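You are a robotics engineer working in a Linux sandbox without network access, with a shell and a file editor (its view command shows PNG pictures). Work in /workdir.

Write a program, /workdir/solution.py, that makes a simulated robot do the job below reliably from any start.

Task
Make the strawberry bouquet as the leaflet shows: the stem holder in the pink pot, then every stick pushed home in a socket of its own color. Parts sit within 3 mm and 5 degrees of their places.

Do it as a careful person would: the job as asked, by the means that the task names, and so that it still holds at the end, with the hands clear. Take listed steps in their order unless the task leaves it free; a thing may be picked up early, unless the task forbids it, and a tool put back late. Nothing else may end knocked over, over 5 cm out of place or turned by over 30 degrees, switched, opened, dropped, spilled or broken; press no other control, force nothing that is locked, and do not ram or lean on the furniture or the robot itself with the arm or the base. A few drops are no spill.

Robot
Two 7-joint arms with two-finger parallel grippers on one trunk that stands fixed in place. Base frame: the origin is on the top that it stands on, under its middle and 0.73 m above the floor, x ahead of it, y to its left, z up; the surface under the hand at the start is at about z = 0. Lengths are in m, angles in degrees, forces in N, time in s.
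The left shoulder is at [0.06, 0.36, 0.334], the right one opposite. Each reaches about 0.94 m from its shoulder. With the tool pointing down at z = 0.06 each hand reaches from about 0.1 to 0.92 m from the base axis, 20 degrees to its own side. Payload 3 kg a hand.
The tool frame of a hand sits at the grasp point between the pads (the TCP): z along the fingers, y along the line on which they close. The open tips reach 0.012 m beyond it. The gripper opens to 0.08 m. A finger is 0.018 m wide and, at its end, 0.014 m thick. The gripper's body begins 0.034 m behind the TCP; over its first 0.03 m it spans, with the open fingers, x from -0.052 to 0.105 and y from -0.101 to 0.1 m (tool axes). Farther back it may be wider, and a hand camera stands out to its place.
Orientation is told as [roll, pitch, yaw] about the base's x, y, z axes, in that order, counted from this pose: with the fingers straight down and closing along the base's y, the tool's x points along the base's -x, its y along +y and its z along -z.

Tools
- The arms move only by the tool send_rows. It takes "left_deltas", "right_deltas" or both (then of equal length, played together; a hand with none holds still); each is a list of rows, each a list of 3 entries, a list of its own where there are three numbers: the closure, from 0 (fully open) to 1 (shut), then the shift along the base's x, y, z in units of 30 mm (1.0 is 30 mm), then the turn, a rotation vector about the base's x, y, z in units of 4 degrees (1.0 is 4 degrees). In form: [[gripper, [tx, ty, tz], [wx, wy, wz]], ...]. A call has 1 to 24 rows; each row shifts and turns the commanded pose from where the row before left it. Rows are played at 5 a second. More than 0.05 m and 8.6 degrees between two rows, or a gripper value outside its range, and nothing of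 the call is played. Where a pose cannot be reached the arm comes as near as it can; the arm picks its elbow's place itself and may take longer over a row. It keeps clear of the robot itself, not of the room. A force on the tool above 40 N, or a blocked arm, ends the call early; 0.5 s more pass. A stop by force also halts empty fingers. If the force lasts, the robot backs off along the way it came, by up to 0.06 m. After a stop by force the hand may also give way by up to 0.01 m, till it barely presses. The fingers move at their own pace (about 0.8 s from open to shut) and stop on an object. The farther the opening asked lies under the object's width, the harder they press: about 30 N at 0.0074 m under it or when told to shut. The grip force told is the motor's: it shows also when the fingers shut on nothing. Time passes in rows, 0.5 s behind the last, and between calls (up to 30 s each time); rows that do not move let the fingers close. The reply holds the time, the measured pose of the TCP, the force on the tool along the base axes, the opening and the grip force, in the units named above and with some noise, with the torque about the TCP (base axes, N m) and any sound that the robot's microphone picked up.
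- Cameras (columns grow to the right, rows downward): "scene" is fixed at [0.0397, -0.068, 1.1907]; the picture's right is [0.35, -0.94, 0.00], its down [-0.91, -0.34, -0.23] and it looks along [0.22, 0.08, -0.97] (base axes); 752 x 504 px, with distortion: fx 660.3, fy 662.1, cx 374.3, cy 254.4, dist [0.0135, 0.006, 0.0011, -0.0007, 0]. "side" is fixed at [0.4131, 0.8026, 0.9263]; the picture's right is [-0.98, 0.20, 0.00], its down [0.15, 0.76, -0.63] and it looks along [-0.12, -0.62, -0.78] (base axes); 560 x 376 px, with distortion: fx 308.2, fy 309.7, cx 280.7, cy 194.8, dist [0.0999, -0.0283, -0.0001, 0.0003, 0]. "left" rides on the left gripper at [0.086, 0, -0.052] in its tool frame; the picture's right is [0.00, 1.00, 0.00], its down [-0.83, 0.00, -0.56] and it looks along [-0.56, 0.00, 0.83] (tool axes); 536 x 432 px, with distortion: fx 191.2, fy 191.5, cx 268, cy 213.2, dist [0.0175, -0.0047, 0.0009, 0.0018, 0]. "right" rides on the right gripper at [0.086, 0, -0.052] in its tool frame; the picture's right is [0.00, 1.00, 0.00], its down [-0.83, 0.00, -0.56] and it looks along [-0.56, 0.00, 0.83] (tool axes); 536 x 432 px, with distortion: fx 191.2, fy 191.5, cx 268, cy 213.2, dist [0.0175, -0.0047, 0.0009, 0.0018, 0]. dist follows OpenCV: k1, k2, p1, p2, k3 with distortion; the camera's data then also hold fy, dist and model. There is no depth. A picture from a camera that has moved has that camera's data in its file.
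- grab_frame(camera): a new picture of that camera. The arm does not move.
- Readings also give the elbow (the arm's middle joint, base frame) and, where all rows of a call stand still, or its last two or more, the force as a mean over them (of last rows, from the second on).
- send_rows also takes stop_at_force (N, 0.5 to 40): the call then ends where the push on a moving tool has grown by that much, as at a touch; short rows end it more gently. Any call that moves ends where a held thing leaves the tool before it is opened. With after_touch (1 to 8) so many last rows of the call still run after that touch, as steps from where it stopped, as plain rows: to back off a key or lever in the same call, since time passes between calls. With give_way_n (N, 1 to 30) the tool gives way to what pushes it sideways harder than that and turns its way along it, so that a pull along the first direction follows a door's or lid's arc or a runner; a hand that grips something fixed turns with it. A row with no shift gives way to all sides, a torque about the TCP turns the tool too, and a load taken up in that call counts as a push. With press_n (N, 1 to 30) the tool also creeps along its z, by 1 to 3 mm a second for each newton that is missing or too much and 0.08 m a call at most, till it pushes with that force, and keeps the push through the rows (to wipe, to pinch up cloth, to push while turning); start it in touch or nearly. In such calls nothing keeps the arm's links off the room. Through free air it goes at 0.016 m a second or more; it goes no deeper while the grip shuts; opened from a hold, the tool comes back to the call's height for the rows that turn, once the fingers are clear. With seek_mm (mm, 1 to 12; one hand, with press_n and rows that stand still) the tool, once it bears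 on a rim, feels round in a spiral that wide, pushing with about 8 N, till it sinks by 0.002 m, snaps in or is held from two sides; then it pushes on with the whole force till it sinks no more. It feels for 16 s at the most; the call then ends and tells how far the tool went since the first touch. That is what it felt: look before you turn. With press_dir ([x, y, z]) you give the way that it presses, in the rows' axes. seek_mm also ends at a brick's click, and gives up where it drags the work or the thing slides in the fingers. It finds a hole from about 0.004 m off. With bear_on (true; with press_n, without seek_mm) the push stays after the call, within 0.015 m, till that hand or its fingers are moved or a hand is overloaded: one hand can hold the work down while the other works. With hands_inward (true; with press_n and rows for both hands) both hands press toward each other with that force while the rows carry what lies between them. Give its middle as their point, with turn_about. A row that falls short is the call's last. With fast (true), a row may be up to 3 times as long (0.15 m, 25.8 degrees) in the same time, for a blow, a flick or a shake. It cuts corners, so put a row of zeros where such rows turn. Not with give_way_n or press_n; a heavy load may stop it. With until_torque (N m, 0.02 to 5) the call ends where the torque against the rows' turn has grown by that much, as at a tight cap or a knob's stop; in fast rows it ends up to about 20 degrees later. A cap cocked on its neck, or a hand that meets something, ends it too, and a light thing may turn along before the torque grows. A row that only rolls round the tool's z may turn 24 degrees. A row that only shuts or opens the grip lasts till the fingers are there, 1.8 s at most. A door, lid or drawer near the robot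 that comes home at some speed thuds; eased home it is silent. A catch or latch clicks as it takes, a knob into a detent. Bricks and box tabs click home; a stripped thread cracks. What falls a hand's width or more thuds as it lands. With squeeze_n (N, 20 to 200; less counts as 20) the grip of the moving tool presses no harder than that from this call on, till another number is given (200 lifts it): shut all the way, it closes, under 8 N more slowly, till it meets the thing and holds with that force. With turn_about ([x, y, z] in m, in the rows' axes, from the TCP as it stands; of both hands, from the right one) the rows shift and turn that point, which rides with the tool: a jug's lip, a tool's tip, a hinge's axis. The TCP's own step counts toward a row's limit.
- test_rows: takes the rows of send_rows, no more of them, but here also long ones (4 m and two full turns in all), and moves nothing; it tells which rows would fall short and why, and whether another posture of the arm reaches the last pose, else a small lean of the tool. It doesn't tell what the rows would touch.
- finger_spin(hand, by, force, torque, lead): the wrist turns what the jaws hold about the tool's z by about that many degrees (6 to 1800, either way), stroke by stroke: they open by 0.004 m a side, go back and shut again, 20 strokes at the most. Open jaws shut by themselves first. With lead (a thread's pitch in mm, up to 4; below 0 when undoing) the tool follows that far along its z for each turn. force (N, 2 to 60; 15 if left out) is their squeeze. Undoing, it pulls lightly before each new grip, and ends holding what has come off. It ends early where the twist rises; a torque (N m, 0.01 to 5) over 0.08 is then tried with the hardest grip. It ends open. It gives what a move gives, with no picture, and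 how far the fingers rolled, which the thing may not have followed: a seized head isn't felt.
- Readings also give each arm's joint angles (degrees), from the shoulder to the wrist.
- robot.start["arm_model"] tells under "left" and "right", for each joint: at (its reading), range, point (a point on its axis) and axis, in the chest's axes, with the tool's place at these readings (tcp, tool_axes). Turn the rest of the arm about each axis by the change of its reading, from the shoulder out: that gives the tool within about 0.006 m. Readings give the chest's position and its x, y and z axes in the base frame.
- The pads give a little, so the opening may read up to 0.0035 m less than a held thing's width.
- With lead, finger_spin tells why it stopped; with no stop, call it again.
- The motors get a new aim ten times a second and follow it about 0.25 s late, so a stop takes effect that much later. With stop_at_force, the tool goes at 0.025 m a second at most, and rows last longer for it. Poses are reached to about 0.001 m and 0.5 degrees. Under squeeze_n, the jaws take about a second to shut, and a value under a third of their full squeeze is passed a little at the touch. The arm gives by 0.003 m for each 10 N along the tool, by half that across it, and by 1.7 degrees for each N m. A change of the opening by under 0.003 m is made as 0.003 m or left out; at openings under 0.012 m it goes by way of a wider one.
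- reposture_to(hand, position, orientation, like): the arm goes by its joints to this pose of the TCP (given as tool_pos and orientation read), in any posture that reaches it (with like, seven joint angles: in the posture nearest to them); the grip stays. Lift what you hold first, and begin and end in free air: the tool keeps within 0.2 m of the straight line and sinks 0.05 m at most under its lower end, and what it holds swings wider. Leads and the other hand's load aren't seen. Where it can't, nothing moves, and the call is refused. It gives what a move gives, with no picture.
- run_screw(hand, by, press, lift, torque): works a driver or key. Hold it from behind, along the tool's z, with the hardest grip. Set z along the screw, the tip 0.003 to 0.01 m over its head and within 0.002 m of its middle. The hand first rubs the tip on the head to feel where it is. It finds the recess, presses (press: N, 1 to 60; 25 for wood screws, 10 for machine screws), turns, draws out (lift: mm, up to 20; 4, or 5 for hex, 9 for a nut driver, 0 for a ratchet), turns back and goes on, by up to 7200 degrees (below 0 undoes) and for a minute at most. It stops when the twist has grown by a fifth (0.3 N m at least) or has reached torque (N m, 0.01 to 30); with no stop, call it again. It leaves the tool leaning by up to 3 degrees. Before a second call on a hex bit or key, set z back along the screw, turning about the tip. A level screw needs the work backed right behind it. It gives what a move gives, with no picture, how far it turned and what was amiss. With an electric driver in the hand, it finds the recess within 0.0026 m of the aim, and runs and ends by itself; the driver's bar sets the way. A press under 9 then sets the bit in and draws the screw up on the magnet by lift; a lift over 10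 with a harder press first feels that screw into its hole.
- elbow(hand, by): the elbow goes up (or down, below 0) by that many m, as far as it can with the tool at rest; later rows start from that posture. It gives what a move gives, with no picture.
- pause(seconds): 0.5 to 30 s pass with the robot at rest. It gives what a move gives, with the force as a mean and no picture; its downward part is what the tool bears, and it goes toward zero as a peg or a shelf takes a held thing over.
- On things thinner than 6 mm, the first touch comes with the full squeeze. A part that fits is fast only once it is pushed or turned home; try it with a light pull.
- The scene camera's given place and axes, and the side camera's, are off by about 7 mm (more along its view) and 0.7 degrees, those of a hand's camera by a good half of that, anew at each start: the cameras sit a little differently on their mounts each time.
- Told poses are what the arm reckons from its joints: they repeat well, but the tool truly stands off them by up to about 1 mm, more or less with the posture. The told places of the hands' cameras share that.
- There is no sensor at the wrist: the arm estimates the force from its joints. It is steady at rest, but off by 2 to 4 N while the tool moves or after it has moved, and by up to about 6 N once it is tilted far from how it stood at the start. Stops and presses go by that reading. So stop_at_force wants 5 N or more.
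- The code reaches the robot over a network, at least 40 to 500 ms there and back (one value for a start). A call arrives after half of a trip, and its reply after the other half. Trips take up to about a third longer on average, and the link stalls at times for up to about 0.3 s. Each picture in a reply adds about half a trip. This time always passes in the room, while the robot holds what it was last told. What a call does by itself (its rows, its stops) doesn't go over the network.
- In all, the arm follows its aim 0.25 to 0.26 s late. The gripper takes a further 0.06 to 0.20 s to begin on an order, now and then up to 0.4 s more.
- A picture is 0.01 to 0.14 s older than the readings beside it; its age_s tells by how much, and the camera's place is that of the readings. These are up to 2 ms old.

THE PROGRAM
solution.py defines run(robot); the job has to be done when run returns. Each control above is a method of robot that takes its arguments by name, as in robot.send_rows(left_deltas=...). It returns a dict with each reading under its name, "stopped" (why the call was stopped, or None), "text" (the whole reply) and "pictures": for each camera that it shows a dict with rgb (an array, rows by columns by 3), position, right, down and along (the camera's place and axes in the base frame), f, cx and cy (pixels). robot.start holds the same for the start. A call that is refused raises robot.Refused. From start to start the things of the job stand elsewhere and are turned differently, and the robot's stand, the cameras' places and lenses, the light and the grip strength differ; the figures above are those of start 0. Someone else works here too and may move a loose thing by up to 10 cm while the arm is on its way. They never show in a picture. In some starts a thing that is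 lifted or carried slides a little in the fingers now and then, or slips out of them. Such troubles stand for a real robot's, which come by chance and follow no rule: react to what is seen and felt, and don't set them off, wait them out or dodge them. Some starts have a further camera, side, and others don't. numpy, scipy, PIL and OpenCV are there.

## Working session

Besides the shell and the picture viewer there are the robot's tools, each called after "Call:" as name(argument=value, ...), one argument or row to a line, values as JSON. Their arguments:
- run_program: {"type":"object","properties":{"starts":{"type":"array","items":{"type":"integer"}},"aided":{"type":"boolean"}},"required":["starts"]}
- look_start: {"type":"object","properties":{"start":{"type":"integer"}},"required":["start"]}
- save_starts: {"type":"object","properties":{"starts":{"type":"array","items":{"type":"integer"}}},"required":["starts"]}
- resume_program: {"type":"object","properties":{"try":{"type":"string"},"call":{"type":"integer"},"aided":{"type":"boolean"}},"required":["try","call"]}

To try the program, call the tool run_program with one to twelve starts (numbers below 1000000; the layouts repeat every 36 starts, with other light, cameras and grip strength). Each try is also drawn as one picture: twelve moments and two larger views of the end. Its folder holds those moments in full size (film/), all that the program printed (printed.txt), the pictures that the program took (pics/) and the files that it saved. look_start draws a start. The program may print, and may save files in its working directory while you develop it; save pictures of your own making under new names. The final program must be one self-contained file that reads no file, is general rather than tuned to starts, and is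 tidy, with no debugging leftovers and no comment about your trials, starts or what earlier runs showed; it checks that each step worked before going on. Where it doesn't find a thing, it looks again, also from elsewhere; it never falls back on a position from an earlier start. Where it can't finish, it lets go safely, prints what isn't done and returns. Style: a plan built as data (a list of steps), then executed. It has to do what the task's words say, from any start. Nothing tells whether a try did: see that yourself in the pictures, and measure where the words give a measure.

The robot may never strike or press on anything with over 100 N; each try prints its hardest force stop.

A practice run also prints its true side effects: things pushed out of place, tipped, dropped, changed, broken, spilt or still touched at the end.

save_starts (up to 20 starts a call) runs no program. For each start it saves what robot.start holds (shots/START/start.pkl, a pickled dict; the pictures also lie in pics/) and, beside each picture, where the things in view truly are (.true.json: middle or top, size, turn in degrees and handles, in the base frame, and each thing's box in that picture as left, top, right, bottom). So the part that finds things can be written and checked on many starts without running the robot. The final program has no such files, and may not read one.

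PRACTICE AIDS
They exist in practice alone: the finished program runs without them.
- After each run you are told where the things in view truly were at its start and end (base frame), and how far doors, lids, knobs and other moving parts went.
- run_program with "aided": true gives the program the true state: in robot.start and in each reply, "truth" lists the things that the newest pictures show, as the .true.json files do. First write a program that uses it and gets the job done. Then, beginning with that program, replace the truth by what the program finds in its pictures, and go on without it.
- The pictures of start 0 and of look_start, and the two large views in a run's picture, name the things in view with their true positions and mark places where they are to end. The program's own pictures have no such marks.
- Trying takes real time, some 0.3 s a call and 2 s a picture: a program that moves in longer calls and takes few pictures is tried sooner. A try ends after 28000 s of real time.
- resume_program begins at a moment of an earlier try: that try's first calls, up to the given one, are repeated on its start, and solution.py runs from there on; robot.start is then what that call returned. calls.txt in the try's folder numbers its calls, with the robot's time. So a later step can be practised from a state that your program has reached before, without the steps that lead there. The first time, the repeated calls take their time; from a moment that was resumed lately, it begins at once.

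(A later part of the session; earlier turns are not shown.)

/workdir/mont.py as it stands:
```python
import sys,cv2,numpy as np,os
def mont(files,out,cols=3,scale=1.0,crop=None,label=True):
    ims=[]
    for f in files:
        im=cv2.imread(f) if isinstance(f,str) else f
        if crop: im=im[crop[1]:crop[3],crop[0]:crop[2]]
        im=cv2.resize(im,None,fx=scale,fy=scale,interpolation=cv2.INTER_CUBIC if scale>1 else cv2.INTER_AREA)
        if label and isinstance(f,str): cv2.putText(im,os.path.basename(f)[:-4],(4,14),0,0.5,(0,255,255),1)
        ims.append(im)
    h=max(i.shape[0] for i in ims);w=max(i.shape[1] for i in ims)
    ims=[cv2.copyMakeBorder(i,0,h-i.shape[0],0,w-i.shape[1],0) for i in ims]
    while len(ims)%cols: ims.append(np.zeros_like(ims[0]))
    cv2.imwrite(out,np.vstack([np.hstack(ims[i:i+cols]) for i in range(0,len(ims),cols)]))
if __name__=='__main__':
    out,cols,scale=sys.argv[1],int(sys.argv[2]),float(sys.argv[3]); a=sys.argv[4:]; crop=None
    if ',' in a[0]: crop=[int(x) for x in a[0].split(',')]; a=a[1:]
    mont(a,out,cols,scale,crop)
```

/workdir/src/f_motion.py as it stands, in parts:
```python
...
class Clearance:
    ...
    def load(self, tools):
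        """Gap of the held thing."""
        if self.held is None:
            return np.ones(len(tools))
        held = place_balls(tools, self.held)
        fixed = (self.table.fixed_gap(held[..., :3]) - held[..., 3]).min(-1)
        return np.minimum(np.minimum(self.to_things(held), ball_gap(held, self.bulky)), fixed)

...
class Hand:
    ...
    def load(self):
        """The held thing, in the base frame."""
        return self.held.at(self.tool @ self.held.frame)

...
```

```bash
cd /workdir && cat src/f_motion.py src/g_work.py
```

```text
# ---------------------------------------------------------------------------- keeping clear

POLE = np.vstack([balls(np.linspace([0, 0, 0.1], [-0.17, 0, 0.8], 24), 0.028),
                  balls(np.linspace([-0.08, 0, 0.065], [0.06, 0, 0.065], 8), 0.042), balls([0, 0, 0.02], 0.055)])
LINK_MARGIN = 12 * MM


class Clearance:
    """Tells how clear one arm, with what it holds, stays of the table's things and the other arm."""

    def __init__(self, arm, table, things, opening, other_arm, held=None):
        self.arm, self.table, self.opening, self.held = arm, table, opening, held
        self.things = things
        self.other_arm, self.bulky = other_arm, np.vstack([POLE, other_arm])
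        self.tree = cKDTree(things[:, :3])

    def near(self, points, reach):
        low, high = points.reshape(-1, 3).min(0) - reach, points.reshape(-1, 3).max(0) + reach
        things = np.vstack([self.things, self.bulky])
        return things[((things[:, :3] > low - things[:, 3:]) & (things[:, :3] < high + things[:, 3:])).all(1)]

    def to_things(self, some):
        distance, index = self.tree.query(some[..., :3], k=2, distance_upper_bound=some[..., 3].max() + 0.07)
        radius = np.append(self.things[:, 3], 0)[index]
        return np.minimum((distance - radius).min(-1) - some[..., 3], 0.05).min(-1)

    def to_points(self, points):
        return self.to_things(np.concatenate([points, 0 * points[..., :1]], -1))

    def hand(self, tools, opening, way_in=0.0, shut_to=None):
        """Gaps of the fingers and of the gripper's body."""
        corners = place(tools, both_fingers(FINGER_CORNERS, opening)), place(tools, BODY_CORNERS)
        gaps = hand_gaps(tools, opening, self.near(np.concatenate(corners, 1), 0.04 + way_in), way_in, shut_to)
        return [np.minimum(gap, self.table.fixed_gap(points).min(1)) for gap, points in zip(gaps, corners)]

    def load(self, tools):
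        """Gap of the held thing."""
        if self.held is None:
            return np.ones(len(tools))
        held = place_balls(tools, self.held)
        fixed = (self.table.fixed_gap(held[..., :3]) - held[..., 3]).min(-1)
        return np.minimum(np.minimum(self.to_things(held), ball_gap(held, self.bulky)), fixed)

    def links(self, postures):
        """Gap of the arm's links, less the margin that they need."""
        frames = self.arm.frames(postures)
        links = self.arm.link_balls(frames)
        moving = links[:, LINK_OF_BALL >= 2]
        hand = place_balls(frames[:, 7], BODY_BALLS[::2] if self.held is None
                           else np.vstack([BODY_BALLS[::2], self.held[::3]]))
        trunk = np.concatenate([links[:, LINK_OF_BALL <= 1], np.broadcast_to(self.arm.foot, (len(links), 3, 4))], 1)
        return np.min([self.to_things(moving), ball_gap(moving, self.bulky), ball_gap(hand, self.other_arm),
                       (self.table.fixed_gap(moving[..., :3]) - moving[..., 3]).min(-1),
                       ball_gap(links[:, -9:], trunk) - 7 * MM, ball_gap(hand, trunk),
                       ball_gap(hand, links[:, 9:17])], 0) - LINK_MARGIN

    def free(self, postures):
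        """The least of all gaps, for postures in free air."""
        tools = self.arm.tool(postures)
        return np.min([*self.hand(tools, self.opening), self.load(tools), self.links(postures) + LINK_MARGIN], 0)

    def postures_for(self, tools, near=None, step=8 * DEG, most=3):
        """Clear postures for the tool poses, a few for each: (index of the pose, posture, cost)."""
        index, postures = self.arm.solve(tools, step)
        cost = self.arm.strain(postures)
        if near is not None:
            cost = cost + 0.05 * ((postures - near) ** 2).sum(1)
        order = np.lexsort((cost, index))
        index, postures, cost = index[order], postures[order], cost[order]
        rank = np.arange(len(index)) - np.searchsorted(index, index)
        keep = np.zeros(len(index), bool)
        for ranks in ((0, 2, 4), range(6, 16, 2), range(16, 60, 2)):
            enough = np.bincount(index[keep], minlength=len(tools)) >= most
            tried = np.nonzero(np.isin(rank, ranks) & ~enough[index])[0]
            if len(tried):
                gap = self.links(postures[tried])
                keep[tried] = gap > 0
                cost[tried] += np.exp(-np.maximum(gap, 0) / 0.01)
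        return index[keep], postures[keep], cost[keep]

    def route(self, start, goal):
        """Waypoints, the goal last, between which the joints can move evenly; None if none are found."""
        ends = np.array([start, goal])
        end_gaps = self.free(ends)

        def passable(a, b):
            coarse = np.linspace(a, b, 5)
            postures = np.linspace(b, a, int(self.arm.apart(coarse[1:], coarse[:-1]).sum() / 0.015) + 2, endpoint=False)
            for some in (postures[::5], postures):
                away = self.arm.apart(some[:, None], ends)
                needed = (end_gaps - 0.2 * np.abs(end_gaps) - MM + 6 * margin * away).min(1)
                if (self.free(some) < np.minimum(needed, margin)).any():
                    return False
            return True

        for margin, attempts in ((0.022, 120), (0.012, 300), (0.006, 500)):
            path = [start, goal] if passable(start, goal) else self.search(ends, passable, attempts)
            if path:
                short = [0]
                while short[-1] < len(path) - 1:
                    short.append(next(j for j in range(len(path) - 1, short[-1], -1)
                                      if j == short[-1] + 1 or passable(path[short[-1]], path[j])))
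                return [path[j] for j in short[1:]]
        return None

    def search(self, ends, passable, attempts):
        """Grows paths from both ends, first by straight moves of the hand and then at random, until two meet."""
        paths, outward = [[[end]] for end in ends], np.sign(self.arm.shoulder[1])
        low, high = self.arm.low + np.array([6, 6, 6, 56, 6, 6, 6]) * DEG, self.arm.high - 6 * DEG
        escapes = [(side, self.arm.follow(ends[side], shifted(self.arm.tool(ends[side]), np.array(shift)), step=0.03))
                   for shift in ((0, 0, 0.06), (0, 0, 0.13), (0.06, 0, 0.1), (0.15, 0, 0.12), (0.1, 0.1 * outward, 0.1))
                   for side in (0, 1)]
        aims = [(side, trail[-1]) for side, trail in escapes if trail is not None] + [(0, rest_posture(self.arm))]
        for attempt in range(attempts):
            if attempt < len(aims):
                side, aim = aims[attempt]
            else:
                side = attempt % 2
                aim = paths[side][RANDOM.integers(len(paths[side]))][-1]
                aim = aim + RANDOM.choice([0, 0.2]) * (rest_posture(self.arm) - aim)
                aim = np.clip(aim + RANDOM.normal(0, RANDOM.uniform(0.05, 0.4), 7), low, high)
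            own, other = (sorted(some, key=lambda path: norm(path[-1] - aim))[:2] for some in (paths[side], paths[1 - side]))
            grown = next((path + [aim] for path in own if passable(path[-1], aim)), None)
            if grown:
                paths[side].append(grown)
                met = next((path for path in other if passable(aim, path[-1])), None)
                if met:
                    return (grown + met[::-1])[::1 - 2 * side]
        return None


def rest_posture(arm):
    """Hand high above the arm's own side, and the shoulder turned so that it leaves most room for the other arm."""
    return np.array([50, -5, -47, 92, 0, 95, 5] if arm.name == "right" else [-50, -5, 60, 92, 0, 95, 10]) * DEG


# ---------------------------------------------------------------------------- driving the robot

EMPTY = 1.2 * MM  # the opening under which the fingers have nothing between them


class Hand:
    """One arm of the robot: its pose, its grip and its camera."""

    def __init__(self, driver, name):
        self.driver, self.name = driver, name
        self.arm = Arm(name, driver.robot.start)
        self.closure = 1 - self.opening / FULL_OPENING
        self.held = None  # the thing in the fingers, with its frame in the tool's
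        self.confirmed = 0  # how many measurements in a row have found it where it was

    def reading(self, key):
        return np.array(self.driver.readings[f"{self.name}_{key}"], float)

    @property
    def tool(self):
        turn = Rotation.from_euler("xyz", self.reading("orientation"), degrees=True)
        return pose(self.reading("tool_pos"), turn.as_matrix() @ TOOL_DOWN)

    @property
    def posture(self):
        return self.reading("joint angles") * DEG * self.arm.sense

    @property
    def opening(self):
        return float(self.reading("opening"))

    @property
    def load(self):
        """The held thing, in the base frame."""
        return self.held.at(self.tool @ self.held.frame)

    def take(self, thing, frame):
        """Notes that the fingers have closed on the thing, which has this frame in the tool's."""
        self.held, self.confirmed = Stick(thing.kind, frame) if thing.kind else make_holder(frame), -1
        self.held.hinge = invert(frame) @ pose(axes=axes_from(frame[:3, 2], np.cross(EY, frame[:3, 2])))
        self.held.leeway = leeway([2, 1, 2], [3, 5, 0.2 if thing.kind else 3])

    def balls(self):
        own = self.arm.balls(self.posture, self.opening)
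        return own if self.held is None else np.vstack([own, self.load.balls()])

    def send(self, rows, **options):
        rows = [[float(np.clip(self.closure, 0, 1)), (shift / 0.03).tolist(), (turn / (4 * DEG)).tolist()]
                for shift, turn in rows]
        return self.driver.call("send_rows", **{f"{self.name}_deltas": rows}, **options)

    def move(self, goal, step=0.015, **options):
        """A straight move.  Returns why it stopped early, or None."""
        shift, turn = offset(self.tool, goal)
        count = int(np.ceil(max(norm(shift) / step, norm(turn) / (5 * DEG), 1)))
        for first in range(0, count, 24):
            stopped = self.send([(shift / count, turn / count)] * min(24, count - first), **options)
            if stopped:
                return stopped
        return "refused: out of reach" if norm(self.tool[:3, 3] - goal[:3, 3]) > 9 * MM else None

    def grip(self, opening, squeeze=200):
        if opening == 0 or abs(opening - self.opening) > 1.5 * MM:
            self.closure = 1 - opening / FULL_OPENING
            for _ in range(2):
                if not self.send([(np.zeros(3), np.zeros(3))], squeeze_n=squeeze):
                    break

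    def swing(self, posture):
        """An even move of the joints, in parts short enough to stay near a straight line."""
        start = self.posture
        for parts in range(1, 12):
            steps = np.linspace(start, posture, 8 * parts + 1)
            points = self.arm.tool(steps)[:, :3, 3]
            arcs = np.array([points[8 * i:8 * i + 9] for i in range(parts)])
            bulge = norm(arcs - np.linspace(arcs[:, 0], arcs[:, -1], 9, axis=1)).max()
            dip = (arcs[:, [0, -1], 2].min(1) - arcs[..., 2].min(1)).max()
            if bulge < 0.08 and dip < 0.025 and np.abs(posture - start).max() < parts * 100 * DEG:
                break
        for target in steps[8::8]:
            tool = self.arm.tool(target)
            turn = Rotation.from_matrix(tool[:3, :3] @ TOOL_DOWN).as_euler("xyz", degrees=True)
            stopped = self.driver.call("reposture_to", hand=self.name, position=tool[:3, 3].tolist(),
                                       orientation=turn.tolist(), like=(target / DEG * self.arm.sense).tolist())
            if stopped:
                return stopped
            if self.arm.apart(self.posture, target) > 0.05:
                return "the arm took another posture"
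        return None


# Where each hand's camera stands in a survey: x, y and which way it is turned.
STATIONS = {"left": [(0.42, 0.53, -10), (0.28, 0.49, 20), (0.27, 0.31, 0), (0.42, 0.30, -50), (0.41, 0.12, -80),
                     (0.24, 0.14, -30), (0.34, 0.0, 30)],
            "right": [(0.42, -0.40, 10), (0.27, -0.38, 0), (0.24, -0.20, 25), (0.42, -0.20, 60), (0.41, -0.01, 90),
                      (0.22, -0.04, 40), (0.35, 0.08, -20)]}
SURVEY_HEIGHT = 0.295
SEEN = 0.25  # the evidence from which on a thing counts as seen


def aimed_cameras(spots, target, yaws):
    """Tool poses that put the camera on the spots, looking at the target."""
    along = unit(target - spots)
    down = unit(across(heading(yaws), along))
    return pose(spots, np.stack([np.cross(down, along), down, along], -1)) @ invert(CAMERA_MOUNT)


def backdrop(eyes, points):
    """Where the lines of sight through the points meet the table's top; far away if they don't."""
    rays = unit(points - eyes)
    return eyes + rays * eyes[..., 2:] / np.maximum(-rays[..., 2:], 0.01)


def held_up(hand, reason):
    """A move that the robot refused has touched nothing."""
    return (Detour if reason.startswith("refused") else Setback)(f"the {hand.name} hand was held up ({reason})")


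def best_fit(trials, reaches):
    """Fits each thing to its picture.  Returns the one borne out best, the first being favoured, and its evidence."""
    rated = []
    for thing, view in trials:
        fit([thing], [view], reaches)
        rated.append((thing, evidence(thing, view)))
    return max(rated, key=lambda pair: pair[1] * (1.15 if pair is rated[0] else 1))


def jostled(frame):
    """The frame, and the same a little off in each direction."""
    return [frame, *shifted(frame, np.vstack([np.eye(3), -np.eye(3)]) * 6 * MM)]


class Workplace:
    """The robot, together with what it knows of the table."""

    def __init__(self, robot):
        self.robot, self.readings, self.knocks = robot, robot.start, 0
        self.hands = {name: Hand(self, name) for name in HANDS}
        self.cameras = {name: Camera() for name in HANDS}
        self.table = Table(*green_extent([View(picture, Camera()) for picture in robot.start["pictures"].values()]))

    def call(self, control, **arguments):
        try:
            self.readings = getattr(self.robot, control)(**arguments)
        except self.robot.Refused as refusal:
            return f"refused: {refusal}"
        for hand in self.hands.values():
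            if hand.held and (hand.opening < EMPTY or f"({hand.name} hand): the held thing left" in str(self.readings["stopped"])):
                hand.held, hand.closure = None, 1 - hand.opening / FULL_OPENING
                raise Setback(f"the {hand.name} hand has lost its load")
        return self.readings["stopped"]

    def other(self, hand):
        return self.hands[OTHER[hand.name]]

    def clearance(self, hand, things=None):
        return Clearance(hand.arm, self.table, self.table.obstacles() if things is None else things, hand.opening,
                         self.other(hand).balls(), hand.held and hand.held.balls())

    def travel(self, hand, posture, things=None):
        if hand.arm.apart(hand.posture, posture) < 8 * MM:
            return
        route = self.clearance(hand, things).route(hand.posture, posture)
        if route is None:
            raise Detour(f"the {hand.name} hand has no clear way")
        for waypoint in route:
            stopped = hand.swing(waypoint)
            if stopped:
                self.knocks += "force" in stopped
                raise held_up(hand, stopped)

    def park(self, hand, things=None):
        self.travel(hand, rest_posture(hand.arm), things)

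    def go_to_any(self, hand, tools, costs, things=None):
        """Goes to the cheapest of the tool poses that is in free air and can be reached.  Tells if there was one."""
        clear = self.clearance(hand, things)
        roomy = np.nonzero(np.min([*clear.hand(tools, hand.opening), clear.load(tools)], 0) > 12 * MM)[0]
        index, postures, strain = clear.postures_for(tools[roomy], hand.posture, 10 * DEG, 1)
        for posture in postures[np.argsort(0.5 * strain + costs[roomy[index]])[:12:4]]:
            with suppress(Detour):
                self.travel(hand, posture, things)
                return True
        return False

    def look(self, hand, without=None):
        """A picture from the hand's camera, less its own gripper; its place is reckoned from the tool's."""
        view = View(self.robot.grab_frame(camera=hand.name)["pictures"][hand.name], self.cameras[hand.name])
        view.told = hand.tool @ CAMERA_MOUNT
        view.hide_gripper(hand.tool, hand.opening)
        loads = [some.load.balls() for some in self.hands.values() if some.held and some is not without]
        view.bodies = np.vstack([POLE, self.other(hand).arm.balls(self.other(hand).posture, self.other(hand).opening),
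                                 hand.balls()[:15], *loads])
        return view

    def look_from(self, hand, spot, target, yaw, things):
        """A picture from the nearest viewpoint that can be reached, or None."""
        toward_middle = -np.sign(spot[1])
        changes = grid([0, -0.04, 0.04], np.array([0, 0.05, 0.1]) * toward_middle, [0, 0.03, 0.06, 0.1, 0.15, 0.2],
                       np.array([0, -25, 25, -55, 55, -90, 90]) * DEG)
        tools = aimed_cameras(spot + changes[:, :3], target, yaw + changes[:, 3])
        if not self.go_to_any(hand, tools, 15 * norm(changes[:, :3]) + 0.5 * np.abs(changes[:, 3]), things):
            return None
        view = self.look(hand)
        view.paint_balls(view.open, view.bodies, MM)
        return view

    def survey(self):
        """Looks over the whole table, from places that differ a little each time, and models it anew."""
        things, views = np.vstack([self.table.obstacles(), self.table.unseen()]), []
        for hand in sorted(self.hands.values(), key=lambda hand: hand.held is not None):
            self.park(hand)
        for hand in self.hands.values():
            for x, y, yaw in STATIONS[hand.name] + RANDOM.uniform(-1, 1, (7, 3)) * [0.02, 0.02, 20]:
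                target = self.table.middle + [x, y, 0]
                views.append(self.look_from(hand, target + EZ * SURVEY_HEIGHT, target, yaw * DEG, things))
            self.park(hand, things)
        in_hand = [hand.held for hand in self.hands.values() if hand.held]
        self.table = read_table(list(filter(None, views)), in_hand, self.table)

    def shown(self, thing, view, twin=None):
        """The picture, less the parts where the robot or other things hide this one."""
        return view.clear_for(twin or thing, np.vstack([self.table.obstacles(thing), view.bodies]))

    def stands(self, stick, view):
        """Fits a stick that was just pushed home to the picture, and tells if it leans no more than its socket allows."""
        view, upright = self.shown(stick, view), stick.axis
        fit([stick], [view], (7, 4, 2.5, 1.5))
        return evidence(stick, view) > SEEN and angle_between(stick.axis, upright) < 6 * DEG

    def spot(self, thing, view, guesses=(), play=None, needed=SEEN):
        """A twin of the thing where the picture shows it, near its frame or the guessed ones; or None.

        An arm's told pose is off by a little, differently in each posture, so a hand is steered by
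        where its own camera shows a thing from close by.
        """
        play = play or (([3, 3, 2.5], [2, 2, 4]) if thing.kind else ([3, 3, 1], [0.2, 0.2, 2]))
        trials = [thing.at(frame).loosened(leeway(*play)) for frame in list(guesses) or [thing.frame]]
        best, borne_out = best_fit([(trial, self.shown(thing, view, trial)) for trial in trials], (7, 4, 2.5, 1.5))
        return best if borne_out > needed else None

    def spot_in_pot(self, view):
        """The seated holder as the picture shows it, going by the pot's rim, which the sticks hide least."""
        pot, holder = self.table.pot, self.table.holder
        seen = self.spot(pot, view, needed=0.2)
        if seen is None or norm(seen.position - pot.position) > 8 * MM:
            raise Setback("the pot is not where it was seen")
        shift = self.spot(pot, view, play=(1, 0.2), needed=-1).position - pot.position
        return self.spot(holder, view, [shifted(holder.frame, shift)], (0.5, [0.2, 0.2, 1.2]), needed=-1)

    def refit_hold(self, hand, view, reaches, guesses=()):
        """The held thing fitted to the picture, and the picture with its place told in the tool's frame."""
        view = view.relative_to(hand.tool)
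        return best_fit([(hand.held.at(frame), view) for frame in list(guesses) or [hand.held.frame]], reaches)[0], view

    def measure_hold(self, hand):
        """Finds out where the held stick's tip is, by looking at it before bare table."""
        things = np.vstack([self.table.obstacles(), POLE, *(some.arm.foot for some in self.hands.values())])
        clear = Clearance(None, self.table, things, 0, things[:0])
        for attempt in range(4):
            scale = RANDOM.uniform(min(attempt / 3, 0.6), 1, (600, 1))
            shifts, turns = (RANDOM.normal(0, size, (600, 3)) * scale for size in (0.1, 0.5))
            tools = pose(hand.tool[:3, 3] + shifts, Rotation.from_rotvec(turns).as_matrix() @ hand.tool[:3, :3])
            eyes = place(tools, CAMERA_MOUNT[None, :3, 3])
            ground = backdrop(eyes, place(tools, np.linspace(hand.held.position, hand.held.tip, 4)[1:]))
            room = clear.to_points(np.linspace(0.7 * eyes + 0.3 * ground, ground, 16, axis=2))
            bare = ((unit(ground - eyes)[:, -1, 2] < -0.55) & (room[:, -1] > 0.025) & self.table.inside(ground[:, -1], 0.1)
                    & (ground[:, -1, 0] > 0.15) & (tools[:, 2, 3] < 0.55))
            costs = 10 * norm(shifts) + 2 * norm(turns) - 20 * room.sum(1)
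            if bare.any() and self.go_to_any(hand, tools[bare], costs[bare]):
                view = self.look(hand)
                view.shaded = True
                trial, view = self.refit_hold(hand, view, (10, 6, 3, 2, 1.5), jostled(hand.held.frame))
                if evidence(trial, view) > SEEN and coloured(trial, view) > 0.45 and shows_tip(view, trial):
                    hand.confirmed = hand.confirmed + 1 if norm(trial.tip - hand.held.tip) < 2.5 * MM else 0
                    hand.held.frame = trial.frame
                    return
        raise Setback(f"the stick in the {hand.name} hand cannot be made out")

    def has_slid(self, hand, view, by_tip):
        trial, view = self.refit_hold(hand, view, (4, 2.5, 1.5))
        gain = evidence(trial, view) - evidence(hand.held, view)
        return (hand.confirmed < 2 and norm(trial.tip - hand.held.tip) > 2.2 * MM
                and gain > (0.02 if by_tip and shows_tip(view, trial) else 0.1))
```

```bash
cd /workdir && cat dev/p.py; ls runs/031_start110/pics | head -20; python3 - <<'E'
import json,glob
t=json.load(open(sorted(glob.glob('shots/2/pics/*scene*.true.json'))[0]))
for x in (t if isinstance(t,list) else t.get('things',t)):
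    if 'pot' in x['name'] or 'holder' in x['name']: print(x)
E
grep -l "SET DOWN" runs/*/log.txt | while read f; do a=$(grep -m1 -B3 -A3 "SET DOWN" $f | grep "touch short\|Another" | tr -s ' ' | tr '\n' ';'); echo "$f $a"; done | grep "short.*short" | cut -c1-170
```

```text
exec(open('dev/rec.py').read())
R=rec(sys.argv[1]); pic(R,1)
ims=[]
for i in map(int,sys.argv[2:]):
    im=cv2.imread(R['F'][i]); cv2.putText(im,'#%d %s'%(i,R['F'][i].split('/')[-1]),(4,16),0,.6,(0,255,255),2); ims.append(im)
from mont import mont
mont(ims,'v/a.png',3 if len(ims)>4 else 2,1.0)
000_left.json
000_left.png
000_right.json
000_right.png
000_scene.json
000_scene.png
000_side.json
000_side.png
005_left.json
005_left.png
007_left.json
007_left.png
010_left.json
010_left.png
013_left.json
013_left.png
016_left.json
016_left.png
019_left.json
019_left.png
{'name': 'pink pot', 'centre': [0.286, -0.135, 0.038], 'size': [0.132, 0.13, 0.076], 'yaw': -77.0, 'tilt': 0, 'foot_top_z': [0.0, 0.076], 'box': [380, 220, 466, 303]}
{'name': 'stem holder', 'centre': [0.443, 0.029, 0.028], 'size': [0.109, 0.109, 0.055], 'yaw': -100.0, 'tilt': 0, 'foot_top_z': [0.0, 0.055], 'box': [283, 158, 349, 222]}
runs/031_start110/log.txt 84 touch short 39.6;87 touch short 7.9;
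runs/031_start113/log.txt 104 touch short 15.3;107 touch short 17.3;Another way is needed: something is in the way of setting down.;
runs/031_start97/log.txt 90 touch short 32.7;93 touch short 12.5;Another way is needed: something is in the way of setting down.;
```

```bash
cd /workdir && python3 - <<'E'
import cv2,glob
fs=sorted(glob.glob('runs/031_start110/pics/*.png'))
print(len(fs), fs[:22])
E
```

```text
469 ['runs/031_start110/pics/000_left.png', 'runs/031_start110/pics/000_right.png', 'runs/031_start110/pics/000_scene.png', 'runs/031_start110/pics/000_side.png', 'runs/031_start110/pics/005_left.png', 'runs/031_start110/pics/007_left.png', 'runs/031_start110/pics/010_left.png', 'runs/031_start110/pics/013_left.png', 'runs/031_start110/pics/016_left.png', 'runs/031_start110/pics/019_left.png', 'runs/031_start110/pics/022_left.png', 'runs/031_start110/pics/027_right.png', 'runs/031_start110/pics/031_right.png', 'runs/031_start110/pics/033_right.png', 'runs/031_start110/pics/035_right.png', 'runs/031_start110/pics/038_right.png', 'runs/031_start110/pics/040_right.png', 'runs/031_start110/pics/042_right.png', 'runs/031_start110/pics/051_right.png', 'runs/031_start110/pics/059_right.png', 'runs/031_start110/pics/073_left.png', 'runs/031_start110/pics/076_left.png']
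```

```bash
cd /workdir && python3 - <<'E'
import cv2,numpy as np
P='runs/031_start110/pics/'
ims=[cv2.imread(P+f) for f in ('038_right.png','040_right.png','042_right.png','033_right.png')]
s=cv2.imread(P+'000_scene.png')[190:330,350:500]; s=cv2.resize(s,(463,432),interpolation=cv2.INTER_CUBIC); s=np.pad(s,((0,0),(0,73),(0,0)))
d=cv2.imread(P+'000_side.png'); print(d.shape); d=np.pad(d[:,:536],((0,56),(0,0),(0,0)))
ims+= [s,d]
cv2.imwrite('v/a.png',np.vstack([np.hstack(ims[:3]),np.hstack(ims[3:])]))
E
```

```text
(376, 560, 3)
```

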